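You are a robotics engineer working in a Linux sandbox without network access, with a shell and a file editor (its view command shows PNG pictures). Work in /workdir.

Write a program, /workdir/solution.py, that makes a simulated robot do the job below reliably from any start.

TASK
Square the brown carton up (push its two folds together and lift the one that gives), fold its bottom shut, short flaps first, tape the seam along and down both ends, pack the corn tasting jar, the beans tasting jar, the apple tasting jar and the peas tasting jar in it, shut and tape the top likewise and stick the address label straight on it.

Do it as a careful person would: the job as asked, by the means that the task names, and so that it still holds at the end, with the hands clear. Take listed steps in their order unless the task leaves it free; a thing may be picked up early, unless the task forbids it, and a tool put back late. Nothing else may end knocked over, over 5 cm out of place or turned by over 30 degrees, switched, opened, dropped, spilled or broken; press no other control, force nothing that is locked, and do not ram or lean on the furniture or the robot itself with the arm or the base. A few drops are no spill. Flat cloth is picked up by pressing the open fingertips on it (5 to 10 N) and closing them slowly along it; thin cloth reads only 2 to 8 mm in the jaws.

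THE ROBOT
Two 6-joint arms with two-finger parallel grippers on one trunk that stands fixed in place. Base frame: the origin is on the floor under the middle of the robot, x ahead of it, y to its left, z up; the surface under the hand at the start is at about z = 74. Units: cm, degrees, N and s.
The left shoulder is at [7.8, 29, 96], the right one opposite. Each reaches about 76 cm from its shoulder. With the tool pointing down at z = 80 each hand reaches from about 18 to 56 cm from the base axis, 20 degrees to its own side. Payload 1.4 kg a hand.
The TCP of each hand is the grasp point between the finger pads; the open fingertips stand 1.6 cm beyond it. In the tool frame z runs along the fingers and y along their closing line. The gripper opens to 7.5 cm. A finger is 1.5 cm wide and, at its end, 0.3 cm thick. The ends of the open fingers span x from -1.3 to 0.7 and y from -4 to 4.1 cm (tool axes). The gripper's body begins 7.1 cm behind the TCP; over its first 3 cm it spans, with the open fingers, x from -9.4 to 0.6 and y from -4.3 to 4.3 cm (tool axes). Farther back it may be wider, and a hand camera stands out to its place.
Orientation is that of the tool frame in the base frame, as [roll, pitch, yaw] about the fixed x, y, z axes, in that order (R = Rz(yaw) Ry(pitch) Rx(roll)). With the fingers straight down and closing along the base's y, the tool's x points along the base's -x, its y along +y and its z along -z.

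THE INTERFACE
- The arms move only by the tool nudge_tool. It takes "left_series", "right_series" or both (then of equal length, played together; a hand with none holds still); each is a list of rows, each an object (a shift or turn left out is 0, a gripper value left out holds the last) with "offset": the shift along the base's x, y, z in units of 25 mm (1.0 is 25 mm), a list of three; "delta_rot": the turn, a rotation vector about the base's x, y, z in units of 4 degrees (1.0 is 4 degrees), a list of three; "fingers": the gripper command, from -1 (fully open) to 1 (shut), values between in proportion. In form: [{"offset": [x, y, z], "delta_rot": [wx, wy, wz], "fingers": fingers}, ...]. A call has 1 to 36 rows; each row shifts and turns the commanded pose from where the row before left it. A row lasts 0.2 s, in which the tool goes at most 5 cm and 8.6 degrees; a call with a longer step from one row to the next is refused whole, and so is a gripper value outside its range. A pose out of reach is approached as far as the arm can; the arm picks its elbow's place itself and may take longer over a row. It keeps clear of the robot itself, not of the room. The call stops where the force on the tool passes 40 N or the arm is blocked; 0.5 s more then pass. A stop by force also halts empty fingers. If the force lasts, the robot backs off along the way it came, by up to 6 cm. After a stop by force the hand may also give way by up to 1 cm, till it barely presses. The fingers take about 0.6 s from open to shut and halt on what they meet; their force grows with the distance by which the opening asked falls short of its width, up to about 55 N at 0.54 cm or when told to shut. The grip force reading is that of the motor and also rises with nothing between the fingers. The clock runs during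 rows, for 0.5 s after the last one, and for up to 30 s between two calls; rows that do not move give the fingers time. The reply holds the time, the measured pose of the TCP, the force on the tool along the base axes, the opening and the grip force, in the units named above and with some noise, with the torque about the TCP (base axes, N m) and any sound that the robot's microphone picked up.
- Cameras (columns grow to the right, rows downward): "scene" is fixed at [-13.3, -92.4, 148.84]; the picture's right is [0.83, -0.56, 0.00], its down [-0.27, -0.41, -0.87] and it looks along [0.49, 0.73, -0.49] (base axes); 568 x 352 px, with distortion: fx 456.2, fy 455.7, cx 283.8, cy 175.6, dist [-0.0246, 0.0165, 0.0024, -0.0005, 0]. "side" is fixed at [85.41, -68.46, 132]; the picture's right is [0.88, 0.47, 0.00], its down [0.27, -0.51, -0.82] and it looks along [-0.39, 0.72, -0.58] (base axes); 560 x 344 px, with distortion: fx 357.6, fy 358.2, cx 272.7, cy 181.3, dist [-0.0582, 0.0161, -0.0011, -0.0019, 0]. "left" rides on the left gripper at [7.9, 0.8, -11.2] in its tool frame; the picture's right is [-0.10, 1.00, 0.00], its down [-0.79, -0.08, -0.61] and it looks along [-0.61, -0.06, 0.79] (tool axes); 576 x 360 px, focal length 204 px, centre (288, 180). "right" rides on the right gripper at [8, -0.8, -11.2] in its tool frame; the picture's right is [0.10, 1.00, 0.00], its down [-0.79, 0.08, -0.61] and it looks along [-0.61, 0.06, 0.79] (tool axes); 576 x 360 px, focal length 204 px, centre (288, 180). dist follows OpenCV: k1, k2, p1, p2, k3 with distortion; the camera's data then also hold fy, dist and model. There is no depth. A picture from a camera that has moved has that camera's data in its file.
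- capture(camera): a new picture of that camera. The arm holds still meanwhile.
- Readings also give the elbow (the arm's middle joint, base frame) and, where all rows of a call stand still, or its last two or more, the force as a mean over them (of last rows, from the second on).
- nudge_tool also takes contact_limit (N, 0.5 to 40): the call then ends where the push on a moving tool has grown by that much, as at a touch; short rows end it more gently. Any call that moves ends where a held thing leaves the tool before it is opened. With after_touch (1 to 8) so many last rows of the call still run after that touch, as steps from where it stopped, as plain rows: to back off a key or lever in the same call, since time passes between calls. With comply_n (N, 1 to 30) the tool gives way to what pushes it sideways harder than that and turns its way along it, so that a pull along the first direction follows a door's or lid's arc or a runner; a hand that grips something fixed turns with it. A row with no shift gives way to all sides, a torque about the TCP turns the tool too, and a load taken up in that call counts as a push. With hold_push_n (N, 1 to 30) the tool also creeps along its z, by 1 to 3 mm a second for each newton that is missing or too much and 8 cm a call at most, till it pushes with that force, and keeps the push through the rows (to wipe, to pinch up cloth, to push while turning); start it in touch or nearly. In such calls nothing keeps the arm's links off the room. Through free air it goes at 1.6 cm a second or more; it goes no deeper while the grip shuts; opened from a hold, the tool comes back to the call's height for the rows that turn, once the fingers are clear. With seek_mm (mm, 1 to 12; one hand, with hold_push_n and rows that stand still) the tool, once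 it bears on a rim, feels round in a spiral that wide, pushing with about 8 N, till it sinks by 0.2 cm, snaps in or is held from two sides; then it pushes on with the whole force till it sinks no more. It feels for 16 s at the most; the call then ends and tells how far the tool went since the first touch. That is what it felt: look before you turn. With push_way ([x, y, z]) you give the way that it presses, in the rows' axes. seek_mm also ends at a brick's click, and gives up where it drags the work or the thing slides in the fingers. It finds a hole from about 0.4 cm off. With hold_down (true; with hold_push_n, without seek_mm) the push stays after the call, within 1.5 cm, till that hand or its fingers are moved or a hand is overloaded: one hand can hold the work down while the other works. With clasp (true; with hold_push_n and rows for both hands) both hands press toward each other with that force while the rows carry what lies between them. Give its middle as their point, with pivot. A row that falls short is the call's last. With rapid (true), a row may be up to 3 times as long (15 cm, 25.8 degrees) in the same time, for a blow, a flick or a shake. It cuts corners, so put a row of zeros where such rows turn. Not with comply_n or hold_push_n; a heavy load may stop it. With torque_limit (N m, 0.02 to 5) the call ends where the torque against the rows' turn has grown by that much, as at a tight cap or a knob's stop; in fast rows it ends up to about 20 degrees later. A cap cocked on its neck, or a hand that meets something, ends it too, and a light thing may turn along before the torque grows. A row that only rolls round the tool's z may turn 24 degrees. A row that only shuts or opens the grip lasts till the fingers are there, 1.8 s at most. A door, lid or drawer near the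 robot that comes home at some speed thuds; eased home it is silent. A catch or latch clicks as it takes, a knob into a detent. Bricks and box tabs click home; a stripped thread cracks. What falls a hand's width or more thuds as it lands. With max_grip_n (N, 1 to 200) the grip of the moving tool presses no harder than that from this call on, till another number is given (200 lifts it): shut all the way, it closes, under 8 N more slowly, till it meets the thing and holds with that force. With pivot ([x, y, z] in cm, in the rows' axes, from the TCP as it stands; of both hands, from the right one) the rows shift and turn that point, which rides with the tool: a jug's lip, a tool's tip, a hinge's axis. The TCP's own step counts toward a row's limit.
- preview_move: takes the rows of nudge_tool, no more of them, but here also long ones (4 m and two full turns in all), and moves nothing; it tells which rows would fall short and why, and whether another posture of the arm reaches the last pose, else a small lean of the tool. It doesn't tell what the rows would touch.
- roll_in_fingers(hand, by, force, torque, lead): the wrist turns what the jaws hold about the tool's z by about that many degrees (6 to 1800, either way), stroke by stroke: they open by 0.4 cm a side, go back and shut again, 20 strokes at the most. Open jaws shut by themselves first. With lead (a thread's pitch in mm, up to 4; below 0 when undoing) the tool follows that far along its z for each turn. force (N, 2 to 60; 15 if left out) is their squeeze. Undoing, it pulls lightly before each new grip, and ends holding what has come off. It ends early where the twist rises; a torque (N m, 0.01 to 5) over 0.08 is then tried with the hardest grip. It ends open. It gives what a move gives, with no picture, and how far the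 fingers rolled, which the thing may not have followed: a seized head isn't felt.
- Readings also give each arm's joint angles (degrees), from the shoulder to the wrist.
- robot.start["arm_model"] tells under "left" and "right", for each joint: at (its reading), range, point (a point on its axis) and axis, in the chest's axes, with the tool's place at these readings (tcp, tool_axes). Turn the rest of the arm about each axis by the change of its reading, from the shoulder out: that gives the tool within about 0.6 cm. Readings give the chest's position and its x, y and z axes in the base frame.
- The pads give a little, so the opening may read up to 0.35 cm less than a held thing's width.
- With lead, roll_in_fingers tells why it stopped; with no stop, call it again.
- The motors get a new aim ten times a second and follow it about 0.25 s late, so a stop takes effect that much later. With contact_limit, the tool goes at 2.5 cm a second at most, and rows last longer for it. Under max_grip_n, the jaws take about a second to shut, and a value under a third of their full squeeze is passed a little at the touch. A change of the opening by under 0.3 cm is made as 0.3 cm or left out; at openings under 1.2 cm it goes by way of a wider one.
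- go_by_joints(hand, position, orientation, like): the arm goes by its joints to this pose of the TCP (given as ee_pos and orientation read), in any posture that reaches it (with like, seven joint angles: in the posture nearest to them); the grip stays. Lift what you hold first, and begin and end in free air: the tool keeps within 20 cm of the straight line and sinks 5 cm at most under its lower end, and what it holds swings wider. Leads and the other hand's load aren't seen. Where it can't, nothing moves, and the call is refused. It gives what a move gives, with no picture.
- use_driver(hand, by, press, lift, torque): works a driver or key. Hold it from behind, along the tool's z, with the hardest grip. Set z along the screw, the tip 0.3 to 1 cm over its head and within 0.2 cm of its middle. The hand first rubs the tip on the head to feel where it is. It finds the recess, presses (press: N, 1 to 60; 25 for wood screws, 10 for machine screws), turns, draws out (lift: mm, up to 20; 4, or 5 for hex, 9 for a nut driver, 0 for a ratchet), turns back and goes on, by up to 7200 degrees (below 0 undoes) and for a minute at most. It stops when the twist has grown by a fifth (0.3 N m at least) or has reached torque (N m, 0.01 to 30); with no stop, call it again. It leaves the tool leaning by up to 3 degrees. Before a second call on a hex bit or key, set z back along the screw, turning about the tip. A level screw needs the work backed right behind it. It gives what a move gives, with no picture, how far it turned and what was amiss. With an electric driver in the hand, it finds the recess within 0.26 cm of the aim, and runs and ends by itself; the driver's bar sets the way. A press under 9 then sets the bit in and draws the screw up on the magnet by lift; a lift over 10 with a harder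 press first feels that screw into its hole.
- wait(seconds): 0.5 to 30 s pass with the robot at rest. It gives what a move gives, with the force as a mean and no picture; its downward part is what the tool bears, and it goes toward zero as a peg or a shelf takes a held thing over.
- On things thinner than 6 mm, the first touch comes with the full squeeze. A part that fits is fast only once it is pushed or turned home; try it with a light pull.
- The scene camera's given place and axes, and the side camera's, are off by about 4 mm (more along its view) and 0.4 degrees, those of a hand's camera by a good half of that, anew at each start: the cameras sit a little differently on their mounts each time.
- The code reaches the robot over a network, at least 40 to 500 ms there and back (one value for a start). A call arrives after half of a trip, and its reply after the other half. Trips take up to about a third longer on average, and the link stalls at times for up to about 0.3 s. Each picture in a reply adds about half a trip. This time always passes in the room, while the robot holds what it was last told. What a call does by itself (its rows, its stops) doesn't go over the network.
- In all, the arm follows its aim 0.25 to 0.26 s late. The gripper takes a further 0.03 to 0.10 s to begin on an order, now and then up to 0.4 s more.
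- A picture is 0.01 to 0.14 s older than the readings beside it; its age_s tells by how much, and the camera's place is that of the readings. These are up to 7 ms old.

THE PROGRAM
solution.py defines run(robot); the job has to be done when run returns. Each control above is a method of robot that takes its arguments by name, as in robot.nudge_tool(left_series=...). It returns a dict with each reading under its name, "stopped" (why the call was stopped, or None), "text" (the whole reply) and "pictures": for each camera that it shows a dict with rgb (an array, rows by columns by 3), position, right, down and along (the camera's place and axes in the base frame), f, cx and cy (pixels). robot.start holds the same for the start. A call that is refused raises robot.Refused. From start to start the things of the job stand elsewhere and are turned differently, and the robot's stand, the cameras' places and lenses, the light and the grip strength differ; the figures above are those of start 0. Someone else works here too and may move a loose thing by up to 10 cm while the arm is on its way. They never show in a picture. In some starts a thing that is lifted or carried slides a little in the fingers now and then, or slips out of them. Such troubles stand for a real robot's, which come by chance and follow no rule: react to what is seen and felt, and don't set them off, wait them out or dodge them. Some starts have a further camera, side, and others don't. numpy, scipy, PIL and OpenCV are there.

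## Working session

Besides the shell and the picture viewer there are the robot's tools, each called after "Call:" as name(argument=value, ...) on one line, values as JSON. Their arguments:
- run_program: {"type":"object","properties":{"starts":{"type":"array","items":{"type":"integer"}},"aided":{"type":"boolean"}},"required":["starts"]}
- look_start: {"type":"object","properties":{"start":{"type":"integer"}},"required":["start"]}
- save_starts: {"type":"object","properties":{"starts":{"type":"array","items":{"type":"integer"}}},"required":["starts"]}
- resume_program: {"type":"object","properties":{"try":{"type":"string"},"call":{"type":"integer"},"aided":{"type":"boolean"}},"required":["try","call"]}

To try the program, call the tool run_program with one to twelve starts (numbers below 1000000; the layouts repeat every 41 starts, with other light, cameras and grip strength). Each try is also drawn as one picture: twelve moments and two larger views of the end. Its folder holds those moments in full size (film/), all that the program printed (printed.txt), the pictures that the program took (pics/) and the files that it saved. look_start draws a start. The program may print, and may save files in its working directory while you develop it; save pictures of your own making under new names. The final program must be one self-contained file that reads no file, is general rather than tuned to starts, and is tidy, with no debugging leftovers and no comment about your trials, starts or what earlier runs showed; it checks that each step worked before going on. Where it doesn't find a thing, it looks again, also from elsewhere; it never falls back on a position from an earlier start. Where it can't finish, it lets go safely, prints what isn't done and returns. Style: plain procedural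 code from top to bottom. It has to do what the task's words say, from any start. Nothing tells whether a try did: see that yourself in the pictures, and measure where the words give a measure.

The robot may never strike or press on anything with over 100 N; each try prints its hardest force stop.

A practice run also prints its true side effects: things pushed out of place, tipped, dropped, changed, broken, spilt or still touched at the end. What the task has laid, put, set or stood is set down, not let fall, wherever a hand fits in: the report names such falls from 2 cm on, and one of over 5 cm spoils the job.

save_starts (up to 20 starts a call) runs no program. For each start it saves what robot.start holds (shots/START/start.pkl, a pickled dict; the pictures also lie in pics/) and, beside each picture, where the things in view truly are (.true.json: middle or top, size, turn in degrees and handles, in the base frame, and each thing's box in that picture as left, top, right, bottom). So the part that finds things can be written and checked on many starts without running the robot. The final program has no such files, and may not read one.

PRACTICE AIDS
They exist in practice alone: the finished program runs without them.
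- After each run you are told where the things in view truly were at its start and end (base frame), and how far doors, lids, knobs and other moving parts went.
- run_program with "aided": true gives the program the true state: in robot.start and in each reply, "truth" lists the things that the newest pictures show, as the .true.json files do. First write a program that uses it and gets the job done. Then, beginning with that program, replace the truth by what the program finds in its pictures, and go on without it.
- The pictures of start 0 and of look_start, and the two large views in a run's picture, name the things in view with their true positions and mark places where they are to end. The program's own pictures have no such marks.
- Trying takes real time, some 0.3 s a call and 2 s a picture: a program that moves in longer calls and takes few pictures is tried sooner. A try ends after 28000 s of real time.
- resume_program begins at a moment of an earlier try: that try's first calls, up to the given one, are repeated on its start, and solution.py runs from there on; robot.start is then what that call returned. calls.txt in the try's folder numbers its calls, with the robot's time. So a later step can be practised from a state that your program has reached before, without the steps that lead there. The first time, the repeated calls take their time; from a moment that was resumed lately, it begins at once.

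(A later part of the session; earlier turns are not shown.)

```bash
cd /workdir; cat src/p1*.py; cat src/pb*.py
```

```text
"""Makes up the carton, packs the four jars in it, tapes it shut and labels it.

Lengths are in cm, angles in degrees, forces in N and torques in N m.
"""
import re
from collections import namedtuple
from itertools import combinations, product

import cv2
import numpy as np
from scipy.ndimage import gaussian_filter1d, maximum_filter1d
from scipy.sparse.csgraph import dijkstra
from scipy.spatial.transform import Rotation

DEG = np.pi / 180
X, Y, Z = np.eye(3)
TABLE = 74.0
WIDE = 7.5
HINGE = (4.18, 4.57)    # from the carton's middle to the hinges of its short and its long flaps
FLAP = 6.85
JARS = ('corn', 'beans', 'apple', 'peas')
HANDS = ('left', 'right')
SIDE = {'left': -1, 'right': 1}
OTHER = {'left': 'right', 'right': 'left'}
SHOULDER = {'left': np.array([6, 30, 96.0]), 'right': np.array([6, -30, 96.0])}
UPPER_ARM, FOREARM, WRIST, HAND, HAND_OFFSET = 26.405, 25.22, 7.40, 16.63, 4.41
LOW = np.array([-148, -88, 2, -88, 2, -118.0])
HIGH = np.array([173, 118, 175, 88, 178, 118.0])
SERVO_GIVE = 1 / np.array([5, 5, 5, 0.33, 0.35, 0.21])      # degrees per N m that the readings show
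LINK_GIVE = np.array([0.04, 0.04, 0.04, 0.45, 0.5, 0.5])    # degrees per N m that they do not show
PARK = {'left': np.array([6, -10, 115, 55, 90, 0.0]), 'right': np.array([-20, -10, 115, 55, 90, 0.0])}

# A waypoint: the true pose of the TCP, the force and torque that it exerts, and the jaws' opening.
Way = namedtuple('Way', 'p R push gap')

RNG = np.random.default_rng(0)
LINK = {}       # the robot and its newest readings
SENT = {}       # per hand, the pose that the robot was last told
AIM = {}        # per hand, the waypoint that this stands for
HELD = {}       # per hand, the weight and the shape of what it carries
FAULT = {'left': np.zeros(17), 'right': np.zeros(17), 'scene': np.zeros(6), 'side': np.zeros(6)}
PLACE = {}      # where the things are
CARTON = {}     # how the carton stands, and its state: x, y, yaw, corner angle and the open end's four folds
SOLID = {}      # the boxes that they fill


# ---------------------------------------------------------------- geometry

def dot(a, b):
    return (a * b).sum(-1)


def norm(a):
    return np.sqrt(dot(a, a))


def unit(a):
    return a / (norm(a)[..., None] + 1e-9)


def spin(axis, angle):
    a = np.asarray(angle)[..., None, None] * DEG
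    K = np.array([[0, -axis[2], axis[1]], [axis[2], 0, -axis[0]], [-axis[1], axis[0], 0]])
    return np.eye(3) + np.sin(a) * K + (1 - np.cos(a)) * (K @ K)


def heading(yaw):
    return np.array([np.cos(yaw * DEG), np.sin(yaw * DEG), 0])


def bearing(v):
    return np.arctan2(v[1], v[0]) / DEG


def wrap(angle, period=360):
    return (angle + period / 2) % period - period / 2


def level(p, z):
    return np.array([p[0], p[1], z])


def tool(yaw=0, lean=0, roll=0):
    """Fingers down, rolled about the vertical, leaned to point ahead, and headed by yaw."""
    return spin(Z, yaw) @ spin(Y, -lean) @ spin(Z, roll) * [-1, 1, -1]


def way(p, R, gap, force=(0, 0, 0), at=None):
    p = np.asarray(p, float)
    torque = np.zeros(3) if at is None else np.cross(at - p, force) / 100
    return Way(p, R, np.concatenate([force, torque]), gap)


def shifted(w, by=0, gap=None):
    """The waypoint moved, and no longer pushing."""
    return way(w.p + by, w.R, w.gap if gap is None else gap)


def stack(ways):
    return Way(*[np.array(field, float) for field in zip(*ways)])


# ---------------------------------------------------------------- kinematics

def joints_for(hand, p, R):
    """The joint angles for a pose, and by how many degrees the elbow is short of its full stretch."""
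    s, x, z = SIDE[hand], R[..., 0], R[..., 2]
    d = p - HAND * z - HAND_OFFSET * x - SHOULDER[hand]
    out = unit(d * [1, 1, 0])
    across = np.cross(Z, out)
    sideways = dot(z, across)
    flat = unit(z - across * sideways[..., None])
    d = d - WRIST * flat
    r, up = dot(d, out) - 2, d[..., 2]
    span = np.hypot(r, up)
    bend = np.arccos(np.clip((span ** 2 - UPPER_ARM ** 2 - FOREARM ** 2) / (2 * UPPER_ARM * FOREARM), -1, 1))
    lift = np.arctan2(r, up) - np.arctan2(FOREARM * np.sin(bend), UPPER_ARM + FOREARM * np.cos(bend))
    bend = bend + 13.75 * DEG
    pitch = np.arctan2(dot(flat, out), flat[..., 2]) % (2 * np.pi)
    x0 = np.cross(across, flat)
    q = [s * np.arctan2(out[..., 1], out[..., 0]), lift, bend, pitch - lift - bend,
         np.pi / 2 - s * np.arcsin(np.clip(sideways, -1, 1)), s * np.arctan2(dot(x, np.cross(z, x0)), dot(x, x0))]
    return np.stack(q, -1) / DEG, (UPPER_ARM + FOREARM - 0.25 - span) * 8


def frames(hand, q):
    """The TCP, the tool's axes, and each joint's axis and a point on it."""
    s = SIDE[hand]
    A = spin(Z, s * q[..., 0])
    across = A[..., 1]
    shoulder = SHOULDER[hand] + 2 * A[..., 0]
    elbow = shoulder + UPPER_ARM * (A @ spin(Y, q[..., 1]))[..., 2]
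    cuff = elbow + FOREARM * (A @ spin(Y, q[..., 1] + q[..., 2] - 13.75))[..., 2]
    B = A @ spin(Y, q[..., 1] + q[..., 2] + q[..., 3])
    wrist = cuff + WRIST * B[..., 2]
    R = B @ spin(X, s * (q[..., 4] - 90)) @ spin(Z, s * q[..., 5])
    axes = np.stack([s * A[..., 2], across, across, across, s * B[..., 0], s * R[..., 2]], -2)
    points = np.stack([shoulder - 2 * A[..., 0], shoulder, elbow, cuff, wrist, wrist], -2)
    return wrist + HAND * R[..., 2] + HAND_OFFSET * R[..., 0], R, axes, points


def joint_torques(hand, q, push):
    """The joint torques that go into the push and into carrying what the hand holds."""
    p, R, axes, points = frames(hand, q)
    force, torque = push[..., :3], push[..., 3:]
    if hand in HELD:
        weight = HELD[hand]['weight'] * Z
        force, torque = force + weight, torque + np.cross(R @ HELD[hand]['middle'], weight) / 100
    return dot(axes, np.cross(p[..., None, :] - points, force[..., None, :]) / 100 + torque[..., None, :])


def misreading(hand, q, fault):
    """True minus read joint angles: the encoders' offsets and the sag under the arm's own weight."""
    _, R, axes, points = frames(hand, q)
    middles = (points[..., 1:5, :] + points[..., 2:6, :]) / 2
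    middles = np.concatenate([middles, (points[..., 5, :] + 7 * R[..., 2])[..., None, :]], -2)
    borne = np.triu(np.ones((6, 6)))[:, 1:] * [11.8, 9.8, 4.4, 3.4, 5.9]
    torque = dot(axes, np.cross(borne @ middles - borne.sum(1)[:, None] * points, -Z)) / 100
    give = np.array([0, 0.04, 0.02, 0.5, 1.3, 0]) + fault[..., 15:17] @ np.eye(6)[3:5]
    return fault[..., :6] + give * torque


def commanded(hand, w):
    """For waypoints: the joint angles to ask for, the true ones, and the degrees left to the arm's limits."""
    q, stretch = joints_for(hand, w.p - FAULT[hand][12:15], w.R)
    asked = q - misreading(hand, q, FAULT[hand]) + (SERVO_GIVE + LINK_GIVE) * joint_torques(hand, q, w.push)
    spare = np.minimum(np.minimum(asked, q) - LOW, HIGH - np.maximum(asked, q)).min(-1)
    return asked, q, np.minimum(spare, stretch)


def reading(hand, name):
    return np.array(LINK['now'][hand + '_' + name], float)


def read_pose(hand):
    return reading(hand, 'ee_pos'), Rotation.from_euler('xyz', reading(hand, 'orientation'), degrees=True).as_matrix()


def true_joints(hand):
    q = joints_for(hand, *read_pose(hand))[0]
    strain = (joints_for(hand, *SENT[hand])[0] - q) / SERVO_GIVE
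    return q + misreading(hand, q, FAULT[hand]) - LINK_GIVE * strain


def way_at(hand, q, gap):
    p, R = frames(hand, q)[:2]
    return way(p + FAULT[hand][12:15], R, gap)


def here(hand):
    """Where the hand truly is."""
    return way_at(hand, true_joints(hand), AIM[hand].gap if hand in AIM else WIDE)


def take_as_aim(hand):
    SENT[hand] = read_pose(hand)
    AIM[hand] = here(hand)


# ---------------------------------------------------------------- clearance

FINGER_BALLS = [(-0.3, 0.2, 0.9, 0.7), (-0.6, 0.3, -0.5, 1.0), (-0.2, 0.6, -2.2, 0.8), (-3.4, 0.6, -2.2, 1.1),
                (-0.3, 1.0, -4.2, 1.1), (-2.8, 1.0, -4.2, 1.2), (-5.4, 1.0, -4.2, 1.2), (-0.6, 1.3, -6.2, 1.3),
                (-4.4, 1.3, -6.2, 1.3), (-7.6, 1.3, -6.2, 1.3)]
# Balls that fill the hand, fingertips first: centre in the tool's axes, radius, and the finger they ride on.
HAND_BALLS = np.array([(x, s * y, z, r, s) for x, y, z, r in FINGER_BALLS for s in (1, -1)]
                      + [(x, y, -8.6, 1.6, 0) for x in (-0.9, -4.4, -7.9) for y in (-3, 0, 3)]
                      + [(-4.4, 0, -12.5, 3.3, 0), (-4.4, 0, -16.6, 3.8, 0), (2, 0, -12.2, 0.9, 0),
                         (5, 0, -12.2, 1.1, 0), (8.2, 0, -11.8, 2.3, 0)])


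def box(middle, half, axes=np.eye(3)):
    return np.asarray(middle, float), np.asarray(half, float), axes


BODY = [box([4, 0, 82], [12.2, 44, 5.6]), box([-4, 0, 115], [3.5, 3.5, 30])]


def solids(*without):
    return [b for name, boxes in SOLID.items() if name not in without for b in boxes]


def distance(points, boxes):
    least = np.full(points.shape[:-1], 99.0)
    for middle, half, axes in boxes:
        e = np.abs((points - middle) @ axes) - half
        least = np.minimum(least, norm(np.maximum(e, 0)) + np.minimum(e.max(-1), 0))
    return least


def arm_balls(hand, q, gap):
    """Balls that fill the hand, its load and the arm: their centres, radii and room to the robot.

    Last come the centres as the robot reads them, since it goes by those to keep clear of itself.
    """
    p, R, axes, points = frames(hand, np.array([q, q - misreading(hand, q, FAULT[hand])]))
    balls = np.concatenate([HAND_BALLS, HELD[hand]['balls']]) if hand in HELD else HAND_BALLS
    local = balls[:, :3] + np.asarray(gap)[..., None, None] / 2 * balls[:, 4:] * Y
    tip = p[..., None, :] + local @ np.swapaxes(R, -1, -2)
    shoulder, elbow, cuff, wrist = (points[..., k:k + 1, :] for k in (1, 2, 3, 4))
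    upper = shoulder + (elbow - shoulder) * np.linspace(-0.2, 0.8, 6)[:, None]
    own = (norm(tip[0, ..., None, :] - upper[0, ..., None, :5, :]).min(-1) - balls[:, 3] - 4).min(-1)
    crook = elbow + 6 * unit(np.cross(cuff - elbow, axes[..., 1:2, :]))
    forearm = cuff + (crook - cuff) * np.linspace(0, 1, 5)[:, None]
    true, read = np.concatenate([tip, wrist - 6 * SIDE[hand] * axes[..., 4:5, :], forearm, elbow, upper[..., 2:, :]], -2)
    true, radii = true + FAULT[hand][12:15], np.r_[balls[:, 3], [3.8] * 11]
    return true, radii, np.minimum(own, (distance(np.array([true, read]), BODY) - radii).min((0, -1))), read


def between(a, b):
    """The room between the two arms' balls; the robot keeps its thick links farther apart than its hands."""
    ra, rb = (balls[1] + 1.5 * (balls[1] > 3.5) for balls in (a, b))
    square = np.minimum(*[dot(ca, ca)[..., :, None] + dot(cb, cb)[..., None, :] - 2 * ca @ np.swapaxes(cb, -1, -2)
                          for ca, cb in zip(a[::3], b[::3])])
    return (np.sqrt(np.maximum(square, 0)) - ra[:, None] - rb).min((-1, -2))


def room(hand, plans, boxes, near=(), other=None, tips=4):
    """For each plan (a list of waypoints), the least room that it leaves; five degrees of joint range count as 1.

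    The fingertips may touch the boxes in near, which holds a list of them for each waypoint or one for all;
    other holds the other hand's waypoints.
    """
    w = stack([stack(plan) for plan in plans])
    _, q, spare = commanded(hand, w)
    centres, radii, own, _ = balls = arm_balls(hand, q, w.gap)
    least = np.minimum(np.minimum(spare / 5, own), (distance(centres, boxes) - radii).min(-1))
    for k, touched in enumerate(near):
        part = slice(None) if len(near) == 1 else k
        gaps = distance(centres[:, part, tips:], touched) - radii[tips:]
        least[:, part] = np.minimum(least[:, part], gaps.min(-1) + 0.8)
    if other is not None:
        o = stack(other)
        least = np.minimum(least, between(balls, arm_balls(OTHER[hand], commanded(OTHER[hand], o)[1], o.gap)) - 0.8)
    return least.min(1)


def choose(hand, plan, options, boxes, cost=None, enough=1.5, **around):
    """The option whose plan leaves enough room at the least cost, and the room that it leaves."""
    options = list(options)
    rooms = np.concatenate([room(hand, [plan(*o) for o in options[k:k + 200]], boxes, **around)
                            for k in range(0, len(options), 200)])
    costs = np.array([cost(*o) for o in options]) if cost else 0
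    best = np.argmax(np.minimum(rooms, enough) + 0.05 * rooms - costs)
    return options[best], rooms[best]


# ---------------------------------------------------------------- motion

class Slip(RuntimeError):
    """A thing has slipped out of the hand that held it."""


class Blocked(RuntimeError):
    """Something has stopped a hand on its way."""


def need(condition, trouble, kind=RuntimeError):
    if not condition:
        raise kind(trouble)


def blend(a, b, count):
    turn = Rotation.from_matrix(b.R @ a.R.T).as_rotvec()
    return [Way(a.p + t * (b.p - a.p), Rotation.from_rotvec(t * turn).as_matrix() @ a.R,
                a.push + t * (b.push - a.push), b.gap) for t in np.arange(1, count + 1) / count]


def strides(p, R):
    turns = Rotation.from_matrix(R[1:] @ np.swapaxes(R[:-1], 1, 2)).as_rotvec(degrees=True)
    return np.diff(p, axis=0), turns


def send(tracks, jolts=1, **limits):
    """Plays one waypoint a row for each hand, going on after so many stops; True if it does not get to the end."""
    poses, finer = {}, 1
    for hand, track in tracks.items():
        asked, _, spare = commanded(hand, stack(track))
        need(spare.min() > -6, 'a place is out of the %s hand\'s reach' % hand)
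        p, R = frames(hand, np.clip(asked, LOW, HIGH))[:2]
        poses[hand] = np.concatenate([[SENT[hand][0]], p]), np.concatenate([[SENT[hand][1]], R])
        shifts, turns = strides(*poses[hand])
        finer = max(finer, int(max(norm(shifts).max() / 4.9, norm(turns).max() / 8.5)) + 1)
    count = max(1, 36 // finer)
    for first in range(0, len(track), count):
        series = {}
        for hand, (p, R) in poses.items():
            p, R, part = p[first:first + count + 1], R[first:first + count + 1], tracks[hand][first:first + count]
            series[hand + '_series'] = [
                {'offset': (shift / 2.5 / finer).tolist(), 'delta_rot': (turn / 4 / finer).tolist(),
                 'fingers': float(1 - 2 * w.gap / WIDE)}
                for shift, turn, w in zip(*strides(p, R), part) for _ in range(finer)]
            SENT[hand], AIM[hand] = (p[-1], R[-1]), part[-1]
        reply = LINK['now'] = LINK['robot'].nudge_tool(**series, **limits)
        stopped, barred = reply['stopped'], 'would meet' in reply['text']
        short = max(norm(read_pose(hand)[0] - SENT[hand][0]) for hand in tracks)
        for hand in tracks:
            if stopped or barred or hand + ' hand out of reach' in reply['text']:
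                take_as_aim(hand)
        if any(reading(hand, 'grip_width') < 0.7 * held['width'] - 0.08 for hand, held in HELD.items()):
            raise Slip('a thing has slipped out of the fingers')
        if stopped and jolts > 0 and ('left the tool' in stopped or not any(hand in HELD for hand in tracks)):
            done = first + (int(re.search(r'row (\d+)', stopped + ' row 1').group(1)) - 1) // finer
            return send({hand: track[done:] for hand, track in tracks.items()}, jolts - 1, **limits)
        if stopped or barred and short > 2.5:
            return True
    return False


def move(ways, step=3.0, turn=7.5):
    """Moves the hands straight through their waypoints, which they reach at the same moments."""
    tracks = {hand: [AIM[hand]] for hand in ways}
    for targets in zip(*ways.values()):
        count = 1
        for hand, target in zip(ways, targets):
            shift, angle = strides(*frames(hand, commanded(hand, stack([tracks[hand][-1], target]))[0])[:2])
            count = max(count, int(np.ceil(max(norm(shift[0]) / step, norm(angle[0]) / turn))))
        for hand, target in zip(ways, targets):
            tracks[hand] += blend(tracks[hand][-1], target, count)
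    need(not send({hand: track[1:] for hand, track in tracks.items()}), 'a move was cut short', Blocked)


def go(hand, *ways, **pace):
    move({hand: ways}, **pace)


def gets_to(hand, goal, step):
    """Moves the open hand straight to the waypoint; False if something holds it back."""
    try:
        go(hand, goal, step=step)
    except Blocked:
        return False
    return norm(here(hand).p - goal.p) < 0.9


def set_jaws(hand, gap, rows=3, **limits):
    """Opens or shuts the jaws and returns their opening."""
    send({hand: [AIM[hand]._replace(gap=gap)] * rows}, **limits)
    return float(reading(hand, 'grip_width'))


def gap_on_way(hand, q, goal):
    """The jaws keep their opening for the first half of a way."""
    p = frames(hand, q)[0] + FAULT[hand][12:15]
    return np.where(norm(p - AIM[hand].p) < norm(p - goal.p) - 0.1, AIM[hand].gap, goal.gap)


def route(hand, goal, boxes):
    """Joint angles to pass on a free way to the goal, found on a random roadmap; None if there is none."""
    ends = commanded(hand, stack([AIM[hand], goal]))[1]
    theirs = arm_balls(OTHER[hand], true_joints(OTHER[hand]), AIM[OTHER[hand]].gap)
    end_points = frames(hand, ends)[0]
    lever = np.array([0.7, 0.7, 0.6, 0.4, 0.35, 0.25])

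    def free(q):
        centres, radii, own, _ = balls = arm_balls(hand, q, gap_on_way(hand, q, goal))
        around = np.minimum((distance(centres, boxes) - radii).min(-1), between(balls, theirs) - 1)
        return np.minimum(around, own)

    def spare(q):
        wanted = (end_room + 0.15 * norm(frames(hand, q)[0][:, None] - end_points)).min(1)
        return free(q) - np.minimum(wanted, 2) + 0.3

    end_room = free(ends)
    if between(arm_balls(hand, ends[1], goal.gap), theirs) < 0.5:
        return None
    for count, spread in ((0, 0), (80, 12), (160, 22), (240, 35)):
        t = np.clip(RNG.uniform(-0.4, 1.4, (count, 1)), 0, 1)
        scatter = RNG.normal(0, spread, (count, 6)) * RNG.uniform(0.2, 1.2, (count, 1))
        extra = np.clip(ends[0] + t * (ends[1] - ends[0]) + scatter, LOW + [6, 6, 28, 6, 6, 6], HIGH - 6)
        nodes = np.concatenate([ends, extra[spare(extra) > 0][:70]]) if count else ends
        length = norm((nodes[:, None] - nodes) * lever) + 3
        checked = np.zeros(length.shape, bool)
        for _ in range(250):
            total, before = dijkstra(length, indices=1, return_predecessors=True)
            if not np.isfinite(total[0]):
                break
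            path = [0]
            while path[-1] != 1:
                path.append(before[path[-1]])
            for a, b in zip(path, path[1:]):
                if not checked[a, b] and spare(np.linspace(nodes[a], nodes[b], int(length[a, b] / 1.5))).min() < 0:
                    length[a, b] = length[b, a] = 0
                    break
                checked[a, b] = checked[b, a] = True
            else:
                return nodes[path]
    return None


def travel(hand, goal, without=(), step=4.2, turn=7.5):
    """Takes the hand through free air to the goal, round everything that is known."""
    need(commanded(hand, goal)[2] > -4, 'a place is out of the %s hand\'s reach' % hand)
    path, other = route(hand, goal, solids(*without)), OTHER[hand]
    if path is None and not AIM[other].push.any() and norm(AIM[other].p - way_at(other, PARK[other], 0).p) > 2:
        park(other)
        path = route(hand, goal, solids(*without))
    need(path is not None, 'the %s hand finds no free way' % hand)
    track = []
    for a, b in zip(path, path[1:]):
        shifts, turns = strides(*frames(hand, np.linspace(a, b, 21))[:2])
        rows = np.r_[0, np.cumsum(np.maximum(norm(shifts) / step, norm(turns) / turn) + 1e-6)]
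        times = np.interp(np.linspace(0, rows[-1], int(rows[-1]) + 2)[1:], rows, np.linspace(0, 1, 21))
        track += [way_at(hand, q, gap_on_way(hand, q, goal)) for q in a + np.outer(times, b - a)]
    need(not send({hand: track}), 'a move was cut short', Blocked)
    if hand not in HELD and norm(read_pose(hand)[0] - SENT[hand][0]) > 0.7:
        take_as_aim(hand)
    if norm(AIM[hand].p - goal.p) > 0.3:
        go(hand, goal)


def park(hand):
    travel(hand, way_at(hand, PARK[hand], AIM[hand].gap))


def hold(hand, w, weight, middle, centres, radius):
    """Notes what the hand has taken: its weight and balls that fill it, as they lie with the hand at waypoint w."""
    local = (np.asarray(centres) - w.p) @ w.R
    HELD[hand] = {'home': w, 'weight': weight, 'middle': (middle - w.p) @ w.R, 'width': reading(hand, 'grip_width'),
                  'balls': np.c_[local, np.broadcast_to(radius, len(local)), np.zeros(len(local))]}


def dropped(yaw=0):
    """After a slip: where (x, y, yaw) the thing should have landed, if it was taken with this yaw."""
    hand, held = HELD.popitem()
    take_as_aim(hand)
    p, R = AIM[hand][:2]
    return level(p + R @ held['middle'], bearing(R @ held['home'].R.T @ heading(yaw)))


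def pause(seconds):
    count = int(np.ceil(seconds / 30))
    for _ in range(count):
        LINK['now'] = LINK['robot'].wait(seconds=seconds / count)


def heard(sound):
    return sum(line.count(sound) for line in LINK['now']['text'].split('\n') if line.startswith('heard'))

# ---------------------------------------------------------------- the job

def fold_shut():
    fold_short_flaps()
    fold_long_flaps()


def let_go(hand):
    """Stops pushing, sets down what the hand holds, and takes the hand clear."""
    go(hand, shifted(AIM[hand]), step=0.5)
    if hand in HELD:
        home = shifted(HELD[hand]['home'], gap=0)
        travel(hand, shifted(home, 3 * Z), step=2)
        go(hand, home, step=0.4)
        del HELD[hand]
    set_jaws(hand, min(WIDE, reading(hand, 'grip_width') + 1.5))
    park(hand)


def run(robot):
    steps = [('finding the things', lambda: find_things(survey())), ('squaring the carton', square_up),
             ('standing it up', lambda: stand_up('on legs')), ('folding its bottom', fold_shut),
             ('taping its bottom', tape_seam), ('tipping it over', tip_over),
             ('standing it on its bottom', lambda: stand_up('upright'))]
    steps += [('packing jar %d' % (k + 1), lambda slot=slot: pack_jar(slot)) for k, slot in enumerate(SLOTS)]
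    steps += [('folding the top', fold_shut), ('taping the top', tape_seam), ('sticking the label on', stick_label)]
    connect(robot)
    for k, (_, step) in enumerate(steps):
        try:
            step()
        except (RuntimeError, robot.Refused) as trouble:
            print('Stopped: %s. Not done: %s.' % (trouble, ', '.join(name for name, _ in steps[k:])))
            break
    for hand in HANDS:
        try:
            let_go(hand)
        except (RuntimeError, robot.Refused) as trouble:
            print('The %s hand is not clear: %s.' % (hand, trouble))
```

```bash
cd /workdir; cat src/pa*.py; cat src/p9*.py; cat dev.py
```

```text
# ---------------------------------------------------------------- labelling

LABEL = block((0, 0, 0), (5, 3, 0.01))
DROOP = 8       # by so much a pinched label hangs below the line of the fingers


def label_spot():
    """Where the label belongs, as (x, y, yaw): on the left half of the top, along the seam."""
    return CARTON['state'][:3] + 3.3 * heading(CARTON['state'][2] + 90)


def label_way(tip, yaw, tilt, skew, roll, gap=0):
    """The left hand with its fingertips above and below the near end of a label that slopes down by tilt."""
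    R = spin(Z, yaw) @ spin(Y, tilt) @ tool(skew, 90, roll)
    return way(tip - R @ [-0.3, 0, 1.6], R, gap)


def peeling_ways(*grip):
    yaw = PLACE['label'][2]
    at = label_way(level(PLACE['label'], 81.7) - 3.4 * heading(yaw), yaw, *grip, 4)
    lifted = [shifted(at, up * Z - back * heading(yaw), 0) for back, up in ((2, 2), (4, 6), (4, 11))]
    return [shifted(at, -5 * at.R[:, 2]), at] + lifted


def laying_ways(place, tilt, *grip):
    """The way from above the place, down about the label's far edge till it lies there, and out from under it."""
    ex, far_edge = heading(place[2]), level(place, carton_top()[2]) + 5 * heading(place[2])
    laid = [label_way(far_edge + 8.35 * (np.sin(slope) * Z - np.cos(slope) * ex), place[2], tilt, *grip)
            for slope in np.linspace(tilt + DROOP, 6, 4) * DEG]
    clear = [shifted(laid[-1], up * Z - back * ex, 1.3) for back, up in ((0, 0.4), (3.5, 0.6), (5, 5))]
    return [label_way(far_edge - 8.35 * ex + 9 * Z, place[2], tilt - 20, *grip), shifted(laid[0], 1.5 * Z)] + laid + clear


def label_grips():
    """How the left hand is to be held (tilt, skew, roll) at the feeder and over the carton."""
    found = []
    for grip in product(range(-60, 31, 15), (90, -90)):
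        peel, peel_room = choose('left', peeling_ways, [(tilt, *grip) for tilt in range(15, 61, 5)], solids('label'),
                                 lambda tilt, *_: tilt / 60, near=[SOLID['label']])
        lay, lay_room = choose('left', lambda *grip: laying_ways(label_spot(), *grip),
                               [(tilt, *grip) for tilt in range(20, 41, 5)], solids('carton'),
                               lambda tilt, *_: tilt / 60, near=[SOLID['carton']])
        found.append((min(peel_room, lay_room, 1) - abs(grip[0]) / 100 - peel[0] / 200, peel, lay))
    return max(found)[1:]


def see_label(views, middle, yaw, slope, loose):
    """Where (x, y, yaw) the label is that should be there and slope so, and how well it is seen."""
    def model(x):
        return placed(LABEL, x[:3], spin(Z, x[3]) @ spin(Y, x[4]))

    x, score = fit(views, model, np.r_[middle, yaw, slope], [0.5, 0.5, 0.3 * loose, 4, 3 * loose])
    return level(x, x[3]), score


def fetch_label():
    """Peels the label off and holds it over the carton; returns the ways that lay it there."""
    for _ in range(3):
        _, at, *lifted = approach('left', lambda: peeling_ways(*label_grips()[0]), lambda hand: look_again('label', hand))
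        peel, grip = label_grips()
        go('left', at, step=1)
        set_jaws('left', 0, 5, max_grip_n=200)
        go('left', *lifted, step=0.6)
        free_end = spin(Z, PLACE['label'][2]) @ spin(Y, peel[0] + DROOP) @ (7.5 * X)
        hold('left', at, 0, at.p, [at.p + free_end], 2.7)
        aimed, slope = label_spot(), grip[0] - 20 + DROOP
        travel('left', laying_ways(aimed, *grip)[0], step=3)
        middle = AIM['left'].p + AIM['left'].R @ [-0.3, 0, 1.6] + spin(Z, aimed[2]) @ spin(Y, slope) @ (3.4 * X)
        del HELD['left']
        SOLID['held label'] = [box(middle, [5, 3, 2], spin(Z, aimed[2]))]
        views = [glance('right', middle, 24, turn) for turn in (0, 50)] + fixed_views()
        del SOLID['held label']
        seen, score = see_label(views, middle, aimed[2], slope, 1)
        if score > 0.3:
            see_carton(None, 0.7, 1, views)
            return laying_ways(label_spot() - seen + level(middle, aimed[2]), *grip)[1:]
    need(False, 'the label is not gripped')


def rubbing_ways(start, end, gap, turns):
    """The right hand's way down on the label, along it and up."""
    def plan(turn, lean):
        R = tool(place[2] + turn, lean)
        spots = [level(place, carton_top()[2]) + along * heading(place[2]) for along in (start, end)]
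        first, last = (way(spot - R @ [0.6, 0, 1.6], R, gap, -9 * Z, spot) for spot in spots)
        return [shifted(first, 4 * Z), shifted(first, 0.7 * Z), first, last, shifted(last, 0.7 * Z), shifted(last, 4 * Z)]

    place = label_spot()
    return plan(*choose('right', plan, product(turns, range(15, 56, 5)), others(),
                        lambda turn, lean: (abs(turn) + abs(lean - 50)) / 100, near=[SOLID['carton']], other=[AIM['left']])[0])


def stick_label():
    *laid, opened, out, clear = fetch_label()
    go('left', *laid, step=0.4)
    above, *pressed, _, _ = rubbing_ways(3, 2, 2.5, range(0, 106, 15))
    travel('right', above)
    go('right', *pressed, step=0.6)
    go('left', opened, opened, opened, out, step=0.4)
    go('left', clear, step=1)
    go('right', shifted(pressed[-1], 0.7 * Z), above, step=1)
    park('left')
    for gap, start, end in ((3.6, 2, -4.4), (3.6, 4.4, -1), (1.2, 4.4, -4.4)):
        ways = rubbing_ways(start, end, gap, (0, 15))
        travel('right', ways[0])
        go('right', *ways[1:], step=0.5)
    views = [glance('right', carton_top(), 24)] + fixed_views()
    see_carton('right', 0.7, 1, views)
    aimed = label_spot()
    seen, score = see_label(views, level(aimed, carton_top()[2]), aimed[2], 0, 0)
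    need(score > 0.3 and (np.abs(seen - aimed) < [1.5, 1.5, 6]).all(), 'the label does not lie straight on the carton')
# ---------------------------------------------------------------- packing

SLOTS = ((3.8, 3.2), (-3.8, 3.2), (3.8, -3.2), (-3.8, -3.2))
JAR_GRIP = 79.8
JAR_TURNS = np.arange(-90, 91, 15)


def jar_ways(hand, place, turn, lean):
    """The hand above and at a jar that stands at this place."""
    ahead = bearing(place - SHOULDER[hand])
    R = tool(ahead + turn, lean)
    at = way(footing(place) + JAR_GRIP * Z + 0.3 * level(R[:, 0], 0), R, WIDE)
    return [way(at.p + 7.5 * Z, spin(heading(ahead + 90), -7) @ R, WIDE), shifted(at, 2.5 * Z), at]


def jar_rooms(hand, jar, places, lean):
    """For each place and each turn of the hand, the room that it has at the jar."""
    plans = [jar_ways(hand, place, turn, lean) for place in places for turn in JAR_TURNS]
    rooms = room(hand, plans, solids('table', jar), other=[way_at(OTHER[hand], PARK[OTHER[hand]], WIDE)])
    return np.minimum(rooms, 2).reshape(len(places), -1) - np.abs(JAR_TURNS) / 300 - lean / 80


def jar_grip(hand, jar, place, lean):
    return jar_ways(hand, place, JAR_TURNS[jar_rooms(hand, jar, [place], lean).argmax()], lean)


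def jar_between_fingers(hand, jar):
    place, score = settle([look(hand)], 'jar', PLACE[jar])
    return score > 0.3 and norm(place - PLACE[jar]) < 1.2


def take_jar(hand, jar, lean):
    for _ in range(3):
        *above, at = approach(hand, lambda: jar_grip(hand, jar, PLACE[jar], lean), lambda _: look_again(jar, hand))
        if gets_to(hand, above[1], 1.2) and gets_to(hand, at, 0.5) and jar_between_fingers(hand, jar):
            if 4.3 < set_jaws(hand, 0, 5, max_grip_n=200) < 5.7:
                break
            set_jaws(hand, WIDE)
        go(hand, *above[::-1], step=1.5)
    else:
        need(False, 'the %s jar is not gripped' % jar)
    foot = footing(PLACE[jar])
    hold(hand, at, 1.5, foot + 77.9 * Z, [foot + 77.2 * Z], 2.7)
    del SOLID[jar]
    go(hand, *[shifted(w, gap=0) for w in above[::-1]], step=1.5)


def over_foot(hand, foot, R):
    """The waypoint, turned so, at which the held jar stands on this footing."""
    return way(foot + 77.9 * Z - R @ HELD[hand]['middle'], R, 0)


def set_jar_down(hand, down, gap):
    go(hand, shifted(down, 1.5 * Z), step=1.2)
    go(hand, down, way(down.p, down.R, 0, -3.5 * Z), step=0.3)
    del HELD[hand]
    AIM[hand] = down
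    set_jaws(hand, gap)


def relay_plan(jar):
    """The room that there is, where the left hand passes the jar on (None: it need not), and how it leans."""
    direct = jar_rooms('right', jar, [PLACE[jar]], 0).max()
    if direct > 0.7:
        return direct, None, 0
    spots = np.array(list(product(range(21, 48, 2), range(-18, 18, 2), [TABLE + 2])))
    off_board = distance(spots, [box(level(PLACE['board'], TABLE), (9, 8.5, 20), spin(Z, PLACE['board'][2]))])
    spots = spots[(on_table(spots) > 4) & (np.abs(off_board) > 3.2) & (distance(spots, solids('table', 'board', jar)) > 4)]
    spots = spots[(norm(spots - SHOULDER['right']) < 53) & (norm(spots - SHOULDER['left']) < 58)]
    spots = [PLACE[jar], *spots[::1 + len(spots) // 40]]
    right, plans = jar_rooms('right', jar, spots, 0).max(1), [(direct, None, 0)]
    for lean in (0, 12, 24, 36):
        left = jar_rooms('left', jar, spots, lean).max(1)
        plans += [(min(left[0], left[k], right[k]), spots[k], lean) for k in range(1, len(spots))]
    return max(plans, key=lambda plan: plan[0])


def relay_jar(jar, spot, lean):
    park('right')
    take_jar('left', jar, lean)
    *above, at = jar_grip('left', jar, spot, lean)
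    travel('left', shifted(above[0], gap=0), step=3)
    set_jar_down('left', over_foot('left', footing(spot), at.R), WIDE)
    note(jar, level(spot, 0))
    go('left', *above[::-1], step=1.5)
    park('left')


def slot_ways(slot):
    """The right hand's way in over the flaps and down with the jar, its camera over the nearer long flap."""
    def plan(ahead, lean):
        entry = level(origin + ahead * axes[:, 0], 97.3)
        return [way(entry, spin(across, -lean) @ R, 0), way(entry - 6 * Z, spin(across, -lean / 3) @ R, 0),
                shifted(down, 7.3 * Z), down]

    origin, axes = carton_frame()
    R, across = tool(CARTON['state'][2] - 90 * np.sign(slot[1])), heading(bearing(origin - SHOULDER['right']) + 90)
    down = over_foot('right', level(origin + axes @ level(slot, 0), -0.1), R)
    return plan(*choose('right', plan, product((-3.5, -2), (0, 6, 12, 18)), others(), lambda ahead, lean: lean / 30)[0])


def next_jar():
    """The next jar, or first one that stands in its way; with where and how the left hand passes it on."""
    plans = []
    for jar in JARS:
        if jar in PLACE and not (plans and plans[-1][0] > 0.6):
            plans.append(relay_plan(jar) + (jar,))
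    return max(plans, key=lambda plan: plan[0])[1:]


def pack_jar(slot):
    for _ in range(4):
        (spot, lean, jar), above = next_jar(), []
        try:
            if spot is not None:
                relay_jar(jar, spot, lean)
            take_jar('right', jar, 0)
            *above, down = approach('right', lambda: slot_ways(slot), see_from_here)
            go('right', *above, step=1.2, turn=4)
            set_jar_down('right', down, 6.1)
            del PLACE[jar]
        except Slip:
            note(jar, dropped())
        way_out = [shifted(w, gap=AIM['right'].gap) for w in above[::-1] if w.p[2] > AIM['right'].p[2]]
        go('right', AIM['right'], *way_out, step=1.5, turn=4)
        if jar not in PLACE:
            break
        park('left')
        glance('right', level(PLACE[jar], TABLE + 4))
        look_again(jar, 'right')
    else:
        need(False, 'the %s jar keeps slipping' % jar)
    views = [look('right')] + fixed_views()
    see_carton('right', 0.7, 6, views)
    origin, axes = carton_frame()
    _, score = fit(views[:1], lambda x: placed(KINDS['jar'].shape, level(origin + axes @ level(x, 0), 0), axes), slot, [0.6, 0.6])
    need(score > 0.2, 'the %s jar is not seen standing in the carton' % jar)
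import sys,pickle,time,os,traceback
sys.path.insert(0,'/workdir')
import job
from job import *
np.set_printoptions(precision=2,suppress=True,linewidth=170)
TRUE={}
def tone(rgb):
    red, green, blue = cv2.split(np.log(cv2.GaussianBlur(rgb.astype(np.float32), (0, 0), 0.6) + 12))
    return cv2.merge([green, 3 * (red - green), 1.5 * (green - blue)])
def slim(views): return [{k:(x.astype(np.float16) if k=='clear' else x) for k,x in v.items() if k!='tone'} for v in views]
def fat(views): return [dict(v,clear=v['clear'].astype(np.float32),tone=tone(v['rgb'])) for v in views]
class Spy:
    def __init__(s,robot): s.robot=robot; s.start=robot.start; s.n=0; s.note(robot.start)
    def note(s,r):
        for t in r.get('truth',[]): TRUE[t['name'].replace('brown carton ','')]=dict(t,call=s.n)
        for l in r.get('text','').split('\n'):
            if s.n and l and not l.startswith(('left_','right_','clock','chest','stopped','picture','A new','truth','stops so far')) and 'joints allow' not in l and not(l.startswith('heard') and 'thud' not in l and 'snap' not in l) and 'left_ee_pos' in r:
                print('  NOTE',s.n,l.replace(' hand out of reach, approached as far as the arm can','').replace('a rip','r')[:200])
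    def __getattr__(s,name):
        def call(**kw):
            s.n+=1; r=getattr(s.robot,name)(**kw)
            if name!='capture': r.pop('truth',None); s.moved=s.n
            if r.get('stopped'): print('  STOP',s.n,str(r['stopped'])[:80])
            s.note(r); return r
        return call
def true_places(T):
    P={}
    if 'inside' in T:
        i=T['inside']; P['flat carton']=np.r_[(np.array(i['top'])+4*heading(i['yaw']+90)+6.75*heading(i['yaw']))[:2],i['yaw']]
    for k,n,d in [('board','tasting jar board',0),('label','address label',90),('gun','red tape gun',0)]+[(j,j+' tasting jar',0) for j in ('corn','beans','apple','peas')]:
        if n in T: P[k]=np.r_[T[n]['centre'][:2],T[n]['yaw']+d]
    return P
def true_carton(tag='',brief=False):
    T={k:t for k,t in TRUE.items() if t['call']>LINK['robot'].moved}; sh=None
    for n in ('left wall','right wall','back wall'):
        if n in T: sh=T[n]['now'] if n!='back wall' else 180-T[n]['now']
    if sh is None: return print(tag,'no truth')
    k=np.cos(sh*DEG)*6.8; s=np.sin(sh*DEG); W={'front':(-k,-6.9*s,4.55),'back':(k,6.9*s,4.55),'left':(-9.7,0,4.2),'right':(9.7,0,4.2)}; A=[]; B=[]
    for w,(a,b,h) in W.items():
        n='brown carton' if w=='front' else w+' wall'
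        if n in T: A.append([a,b,0]); B.append(T[n]['centre'])
        for e,sg in (('top',-1),('bottom',1)):
            if '%s %s flap'%(w,e) in T: A.append([a,b,sg*h]); B.append(T['%s %s flap'%(w,e)]['pivot'])
    A=np.array(A); B=np.array(B); M=Rotation.align_vectors(B-B.mean(0),A-A.mean(0))[0].as_matrix(); O=B.mean(0)-M@A.mean(0)
    o,ax=carton_frame(); end='bottom' if M[:,2]@ax[:,2]>0 else 'top'; f=[]; legs=[]
    for d in (X,Y,-X,-Y):
        w=max(W,key=lambda w:unit(M@[*W[w][:2],0])@ax@d); t=T.get('%s %s flap'%(w,end)); f.append('%d'%round(t['now']) if t else '?')
        t=T.get('%s %s flap'%(w,'top' if end=='bottom' else 'bottom'))
        if t and abs(t['now']-STANCES[CARTON['stance']][2])>3: legs.append('leg%d:%d'%(len(f)-1,t['now']))
    f+=legs
    x=M[:,0]*np.sign(M[:,0]@ax[:,0]); z=M[:,2]*np.sign(M[:,2]@ax[:,2]); r=Rotation.from_matrix(np.c_[x,np.cross(z,x),z]@ax.T).as_rotvec(degrees=True)
    if brief: return print(tag,'| d%.1f %.1f %.1f r%d %d %d s%d'%(*(O-o)@ax,*r.round(),sh),*f)
    st=CARTON['state']; print(tag,'n%d t%d'%(LINK['robot'].n,LINK['now']['clock']),'est %.1f %.1f y%d s%d'%tuple(st[:4]),*st[4:].round().astype(int),'| true d%.1f %.1f %.1f r%d %d %d s%d'%(*(O-o),*r.round(),sh),*f)
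SCORE=[0]
def spy_on():
    f0,s0=job.fit,job.see_carton
    def fit(*a,**k):
        r=f0(*a,**k); SCORE[0]=r[1]; return r
    def see(*a,**k):
        try: return s0(*a,**k)
        finally: true_carton('see %.2f'%SCORE[0])
    job.fit,job.see_carton=fit,see; n0=job.send; l0=job.settle
    def trace(*a): print(LINK['robot'].n,*a,file=open('trace.txt','a'))
    def send(tracks,*a,**k):
        r=n0(tracks,*a,**k); f=[x.name for x in traceback.extract_stack() if x.name not in('send','go','move','both')][-1]
        trace(f,*['%s tip%s d%s F%s T%s w%.1f'%(h[0],(here(h).p+1.6*here(h).R[:,2]).round(1),(here(h).p-AIM[h].p).round(1),reading(h,'force').round().astype(int),reading(h,'wrist_torque').round(1),reading(h,'grip_width')) for h in tracks]); return r
    def settle(v,k,p):
        r=l0(v,k,p); trace('settle',k,len(v),r[0].round(1),'%.2f'%r[1]); return r
    k0=job.look
    def look_(c):
        r=k0(c); pickle.dump((LINK['robot'].n,{k:v for k,v in LINK['now'].items() if k[:4] in('left','righ')},{k:getattr(job,k) for k in STATE}),open('looks.pkl','ab')); return r
    job.send,job.settle,job.look=send,settle,look_
STATE=('SENT','AIM','HELD','FAULT','PLACE','SOLID','CARTON')
def save(name):
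    pickle.dump(({k:getattr(job,k) for k in STATE},{k:v for k,v in LINK.items() if k not in('robot','now')},LINK['robot'].n,LINK['now']['clock']),open('state_%s.pkl'%name,'wb')); print('== %s n%d t%d'%(name,LINK['robot'].n,LINK['now']['clock']))
def restore(robot):
    import glob
    for f in sorted(glob.glob('/workdir/runs/*%s/state_*.pkl'%os.environ.get('FROM','')),reverse=True):
        S,L,n,t=pickle.load(open(f,'rb'))
        if -0.25<robot.start['clock']-t<(40 if 'failed' in f else 0.25) and all(norm(S['SENT'][h][0]-robot.start[h+'_ee_pos'])<6 for h in HANDS):
            for k in STATE: getattr(job,k).clear(); getattr(job,k).update(S[k])
            LINK.update(L,robot=robot,now=robot.start); CARTON.setdefault('taped','taped' in f); robot.n=robot.moved=n; return f.split('state_')[1][:-4]
    raise RuntimeError('no state for %s'%robot.start['clock'])
def practise(robot,steps):
    out=sys.stdout; sys.stdout=open('log.txt','w',1)
    try: r=practise_(robot,steps)
    finally: sys.stdout=out
    print(r)
def practise_(robot,steps):
    robot=Spy(robot); spy_on(); names=[n for n,_ in steps]
    if robot.start['clock']>1: steps=steps[names.index(restore(robot))+1:]
    else: connect(robot)
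    for n,f in steps:
        try: f()
        except Exception as e:
            m=' '.join(['FAILED',n,'n%d'%robot.n,repr(e)[:200]]+['%s:%d'%(x.name,x.lineno) for x in traceback.extract_tb(e.__traceback__)[1:] if 'job' in x.filename and x.name not in('need','go','move')]); print(m); LINK['now']=robot.wait(seconds=0.5); save('failed'); [look(h) for h in HANDS]; fixed_views(); 'state' in CARTON and true_carton('end'); return m
        LINK['now']=robot.wait(seconds=0.5); save(n)
    return 'done'
def short(tag=''):
    for c in ('scene','side','left','right'):
        if c in LINK['cameras']:
            LINK['robot'].capture(camera=c)
            if sum(t['call']>LINK['robot'].moved for k,t in TRUE.items() if 'flap' in k)>=7: break
    true_carton(tag,True)
def watch(*names,every=99):
    m0=job.move
    def move(ways,**k):
        if not any(x.name in names for x in traceback.extract_stack()[-4:]): return m0(ways,**k)
        for i in range(0,len(list(ways.values())[0]),every):
            r=m0({h:w[i:i+every] for h,w in ways.items()},**k); o,ax=carton_frame()
            short(' '.join('%s%s F%s'%(h[0],((here(h).p+1.6*here(h).R[:,2]-o)@ax).round(1),(reading(h,'force')@ax).round().astype(int)) for h in ways).replace('  ',' ').replace('[ ','['))
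        return r
    job.move=move
def log_rolls():
    r0=job.roll
    def roll(*a,**k):
        r=r0(*a,**k); o,ax=gun_frame(here('right')); A=carton_frame()[1]; side=((o+ax@ROLLER-carton_top())@A)[1]
        print(LINK['robot'].n,*['%g'%x for x in np.round(a[-1],1)],'-> %.1f %.1f y%.1f'%(*r,side),'F%d %d'%tuple((reading('right','force')@A)[::2]),'T%.2f'%(reading('right','wrist_torque')@A)[1],'l%d'%(np.arcsin(ax[:,0]@A[:,0])/DEG),'a%d %d'%tuple((ax[:,2]@A)[::2]/DEG),'rip'*LINK['now']['text'].split('heard')[-1].count(' rip')*heard('rip'),'snap'*heard('snap')); return r
    job.roll=roll
def log_checks():
    t0=job.tape_shown
    def ts(*a):
        r=t0(*a); print('shown',r.round(2)); return r
    job.tape_shown=ts
    h0=job.see_gun
    def sih():
        r=h0(); print('inhand',LINK['robot'].n,'%.2f'%SCORE[0],HELD['right']['slid'].round(1)[[0,2,4]],r); return r
    job.see_gun=sih
def steps():
    return ([('found',lambda:find_things(survey())),('squared',job.square_up),('stood',lambda:job.stand_up('on legs')),('short',job.fold_short_flaps),('folded',job.fold_long_flaps),
      ('taped',job.tape_seam),('tipped',job.tip_over),('turned',lambda:job.stand_up('upright'))]+[(j,lambda k=k:job.pack_jar(k)) for j,k in zip(JARS,SLOTS)]
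      +[('short2',job.fold_short_flaps),('folded2',job.fold_long_flaps),('taped2',job.tape_seam)]+([('labelled',job.stick_label)] if hasattr(job,'stick_label') else []))

def log_label():
    s0=job.see_label
    def sl(v,m,y,*a):
        r=s0(v,m,y,*a); t=TRUE['address label']; print('label n%d'%LINK['robot'].n,'exp',m.round(1),round(y,1),'seen',r[0].round(1),'%.2f'%r[1],'true',t['centre'],t['yaw']+90,t['foot_top_z'],t['call']); return r
    job.see_label=sl
```

```bash
cd /workdir; sed -n 1,60p runs/140_start178/log.txt | cut -c1-220
```

```text
== found n46 t71
see 0.44 n175 t256 est 38.6 -21.3 y-90 s91 0 -3 1 -1 | true d0.7 0.2 0.0 r0 0 0 s92 0 0 0 0
== squared n176 t258
see 0.46 n181 t261 est 38.6 -21.3 y-90 s91 2 -2 0 -3 | true d0.7 0.2 0.0 r0 0 0 s92 0 0 0 0
see 0.42 n198 t290 est 41.5 -9.5 y-30 s89 -3 0 2 -4 | true d0.7 0.2 0.1 r0 0 0 s89 0 0 0 -6
== stood n199 t292
see 0.43 n206 t300 est 41.8 -9.6 y-30 s88 -1 -1 -3 -5 | true d0.6 0.2 0.1 r0 0 1 s89 0 0 0 -6
see 0.41 n215 t313 est 41.7 -9.5 y-29 s88 47 -2 -1 -5 | true d0.6 0.1 0.1 r0 0 0 s88 49 0 2 -6
see 0.41 n224 t332 est 41.8 -9.4 y-30 s89 60 0 91 -3 | true d0.7 0.2 0.1 r0 0 0 s90 61 0 93 -6
== short n227 t343
see 0.44 n232 t344 est 41.8 -9.2 y-31 s90 97 1 90 -5 | true d0.6 0.0 0.1 r0 0 1 s90 97 0 97 -6
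see 0.45 n248 t368 est 41.9 -9.1 y-30 s89 86 32 81 -5 | true d0.7 0.0 0.1 r0 0 1 s89 85 32 83 -6
see 0.43 n261 t384 est 42.0 -9.0 y-32 s90 84 28 81 21 | true d0.6 0.1 0.1 r0 0 1 s89 84 28 83 21
see 0.42 n271 t416 est 41.7 -9.5 y-33 s89 86 51 85 46 | true d0.6 0.3 0.1 r0 0 0 s89 87 52 87 52
== folded n272 t418
see 0.41 n279 t424 est 41.7 -9.5 y-33 s88 85 51 86 51 | true d0.6 0.2 0.1 r0 0 0 s89 87 52 87 52
see 0.43 n288 t437 est 43.9 -8.2 y8 s90 85 52 82 51 | true d0.6 0.1 0.1 r0 0 0 s89 87 51 87 51
see 0.49 n301 t451 est 43.9 -8.1 y9 s90 87 53 85 52 | true d0.6 0.1 0.1 r0 0 0 s89 87 51 87 51
inhand 304 0.50 [ 0.4 -0.1  0.7] True
inhand 306 0.50 [ 0.5 -0.2  0.8] True
see 0.38 n310 t464 est 44.0 -8.5 y8 s90 90 91 90 92 | true d0.7 0.2 0.1 r0 0 0 s89 90 90 90 90
  NOTE 332 heard: snap
inhand 337 0.49 [ 0.4 -0.1  1.1] True
inhand 339 0.54 [ 0.5 -0.1  0.7] True
see 0.45 n348 t547 est 44.2 -8.8 y8 s90 90 90 90 90 | true d0.5 0.2 0.1 r0 0 0 s89 90 90 90 90
shown [1.45 1.51 1.47 1.49 1.45 1.53]
shown [1.33 1.33 1.32 1.34 1.35 1.33]
== taped n349 t548
see 0.41 n355 t556 est 44.2 -8.8 y8 s89 90 90 90 90 | true d0.5 0.2 0.1 r0 0 0 s89 90 90 90 90
see 0.41 n365 t576 est 32.1 -11.8 y5 s90 -1 0 0 0 | true d0.6 0.3 -0.0 r0 0 1 s89 0 -1 ? 1
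== tipped n366 t578
see 0.48 n371 t582 est 32.0 -11.8 y6 s90 -2 -3 -1 0 | true d0.6 0.2 -0.0 r0 0 1 s89 0 -1 0 1
see 0.43 n386 t613 est 46.0 -16.6 y4 s89 1 -3 -3 1 | true d0.5 0.3 0.0 r0 0 0 s89 0 1 -3 -1
== turned n387 t615
see 0.48 n416 t661 est 45.8 -16.6 y4 s89 2 -3 -3 1 | true d0.6 0.3 0.0 r0 0 0 s89 0 1 -3 -1
see 0.46 n425 t675 est 45.8 -16.6 y4 s89 -1 -3 -3 0 | true d0.7 0.3 0.0 r0 0 0 s89 -1 1 -3 -1
== corn n426 t677
see 0.47 n455 t716 est 45.9 -16.3 y3 s90 0 -2 -4 -2 | true d0.6 0.0 0.0 r0 0 1 s89 -1 1 -3 -1
see 0.47 n459 t716 est 45.9 -16.6 y4 s89 1 -4 -4 0 | true d0.5 0.3 0.0 r0 0 0 s89 -1 1 -3 -1
see 0.47 n468 t730 est 45.9 -16.5 y4 s89 1 -3 -3 0 | true d0.5 0.2 0.0 r0 0 0 s89 -1 1 -3 -1
== beans n469 t732
see 0.47 n498 t774 est 46.0 -16.5 y4 s89 1 -3 -3 0 | true d0.5 0.2 0.0 r0 0 0 s89 -1 1 -3 -1
see 0.45 n507 t788 est 45.9 -16.4 y4 s90 -4 -2 -3 0 | true d0.7 0.2 0.0 r0 0 0 s89 -2 1 -3 -1
== apple n508 t790
see 0.48 n538 t829 est 45.8 -16.6 y4 s90 -2 -4 -3 1 | true d0.7 0.4 0.0 r0 0 0 s89 -2 1 -3 -1
see 0.46 n547 t842 est 45.7 -16.5 y4 s90 -3 -3 -5 1 | true d0.7 0.2 0.0 r0 0 0 s89 -2 1 -4 -1
== peas n548 t844
see 0.47 n553 t847 est 45.6 -16.5 y4 s90 1 0 -3 -1 | true d0.7 0.2 0.0 r0 0 -1 s89 -2 1 -4 -1
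see 0.43 n563 t866 est 41.6 -10.7 y-28 s89 -1 0 -6 0 | true d0.6 0.2 0.0 r0 0 0 s89 -2 1 -4 -1
  NOTE 564 left: row 11 (row 11: the arm would meet the robot's body; short by 0.6 cm and 1.0 degrees)
  NOTE 565 left: row 1 (row 1: the arm would meet the robot's body; short by 0.8 cm and 1.0 degrees)
see 0.43 n570 t872 est 41.7 -10.8 y-28 s89 1 1 -9 0 | true d0.6 0.3 0.0 r0 0 0 s89 -2 1 -4 -1
see 0.42 n579 t884 est 40.9 -10.3 y-29 s90 52 1 -7 0 | true d0.6 0.3 0.0 r0 0 0 s89 51 1 -3 -1
see 0.41 n588 t903 est 40.6 -10.3 y-28 s90 61 0 95 2 | true d0.8 0.3 0.0 r0 0 0 s89 62 1 97 -1
== short2 n591 t914
see 0.44 n596 t915 est 40.8 -10.2 y-29 s90 100 0 88 2 | true d0.7 0.3 0.0 r0 0 1 s89 98 1 100 -1
see 0.47 n611 t938 est 40.6 -10.5 y-28 s90 85 30 82 -7 | true d0.8 0.2 0.0 r0 0 0 s89 84 31 84 -8
see 0.47 n615 t938 est 40.6 -10.5 y-28 s90 85 30 82 -7 | true d0.8 0.2 0.0 r0 0 0 s89 84 31 84 -8
see 0.49 n628 t954 est 40.7 -10.6 y-28 s90 84 30 83 21 | true d0.7 0.1 0.0 r0 0 0 s89 84 29 84 21
see 0.45 n638 t989 est 40.6 -10.9 y-28 s90 86 53 86 47 | true d0.7 0.2 0.0 r0 0 0 s89 87 52 87 52
```

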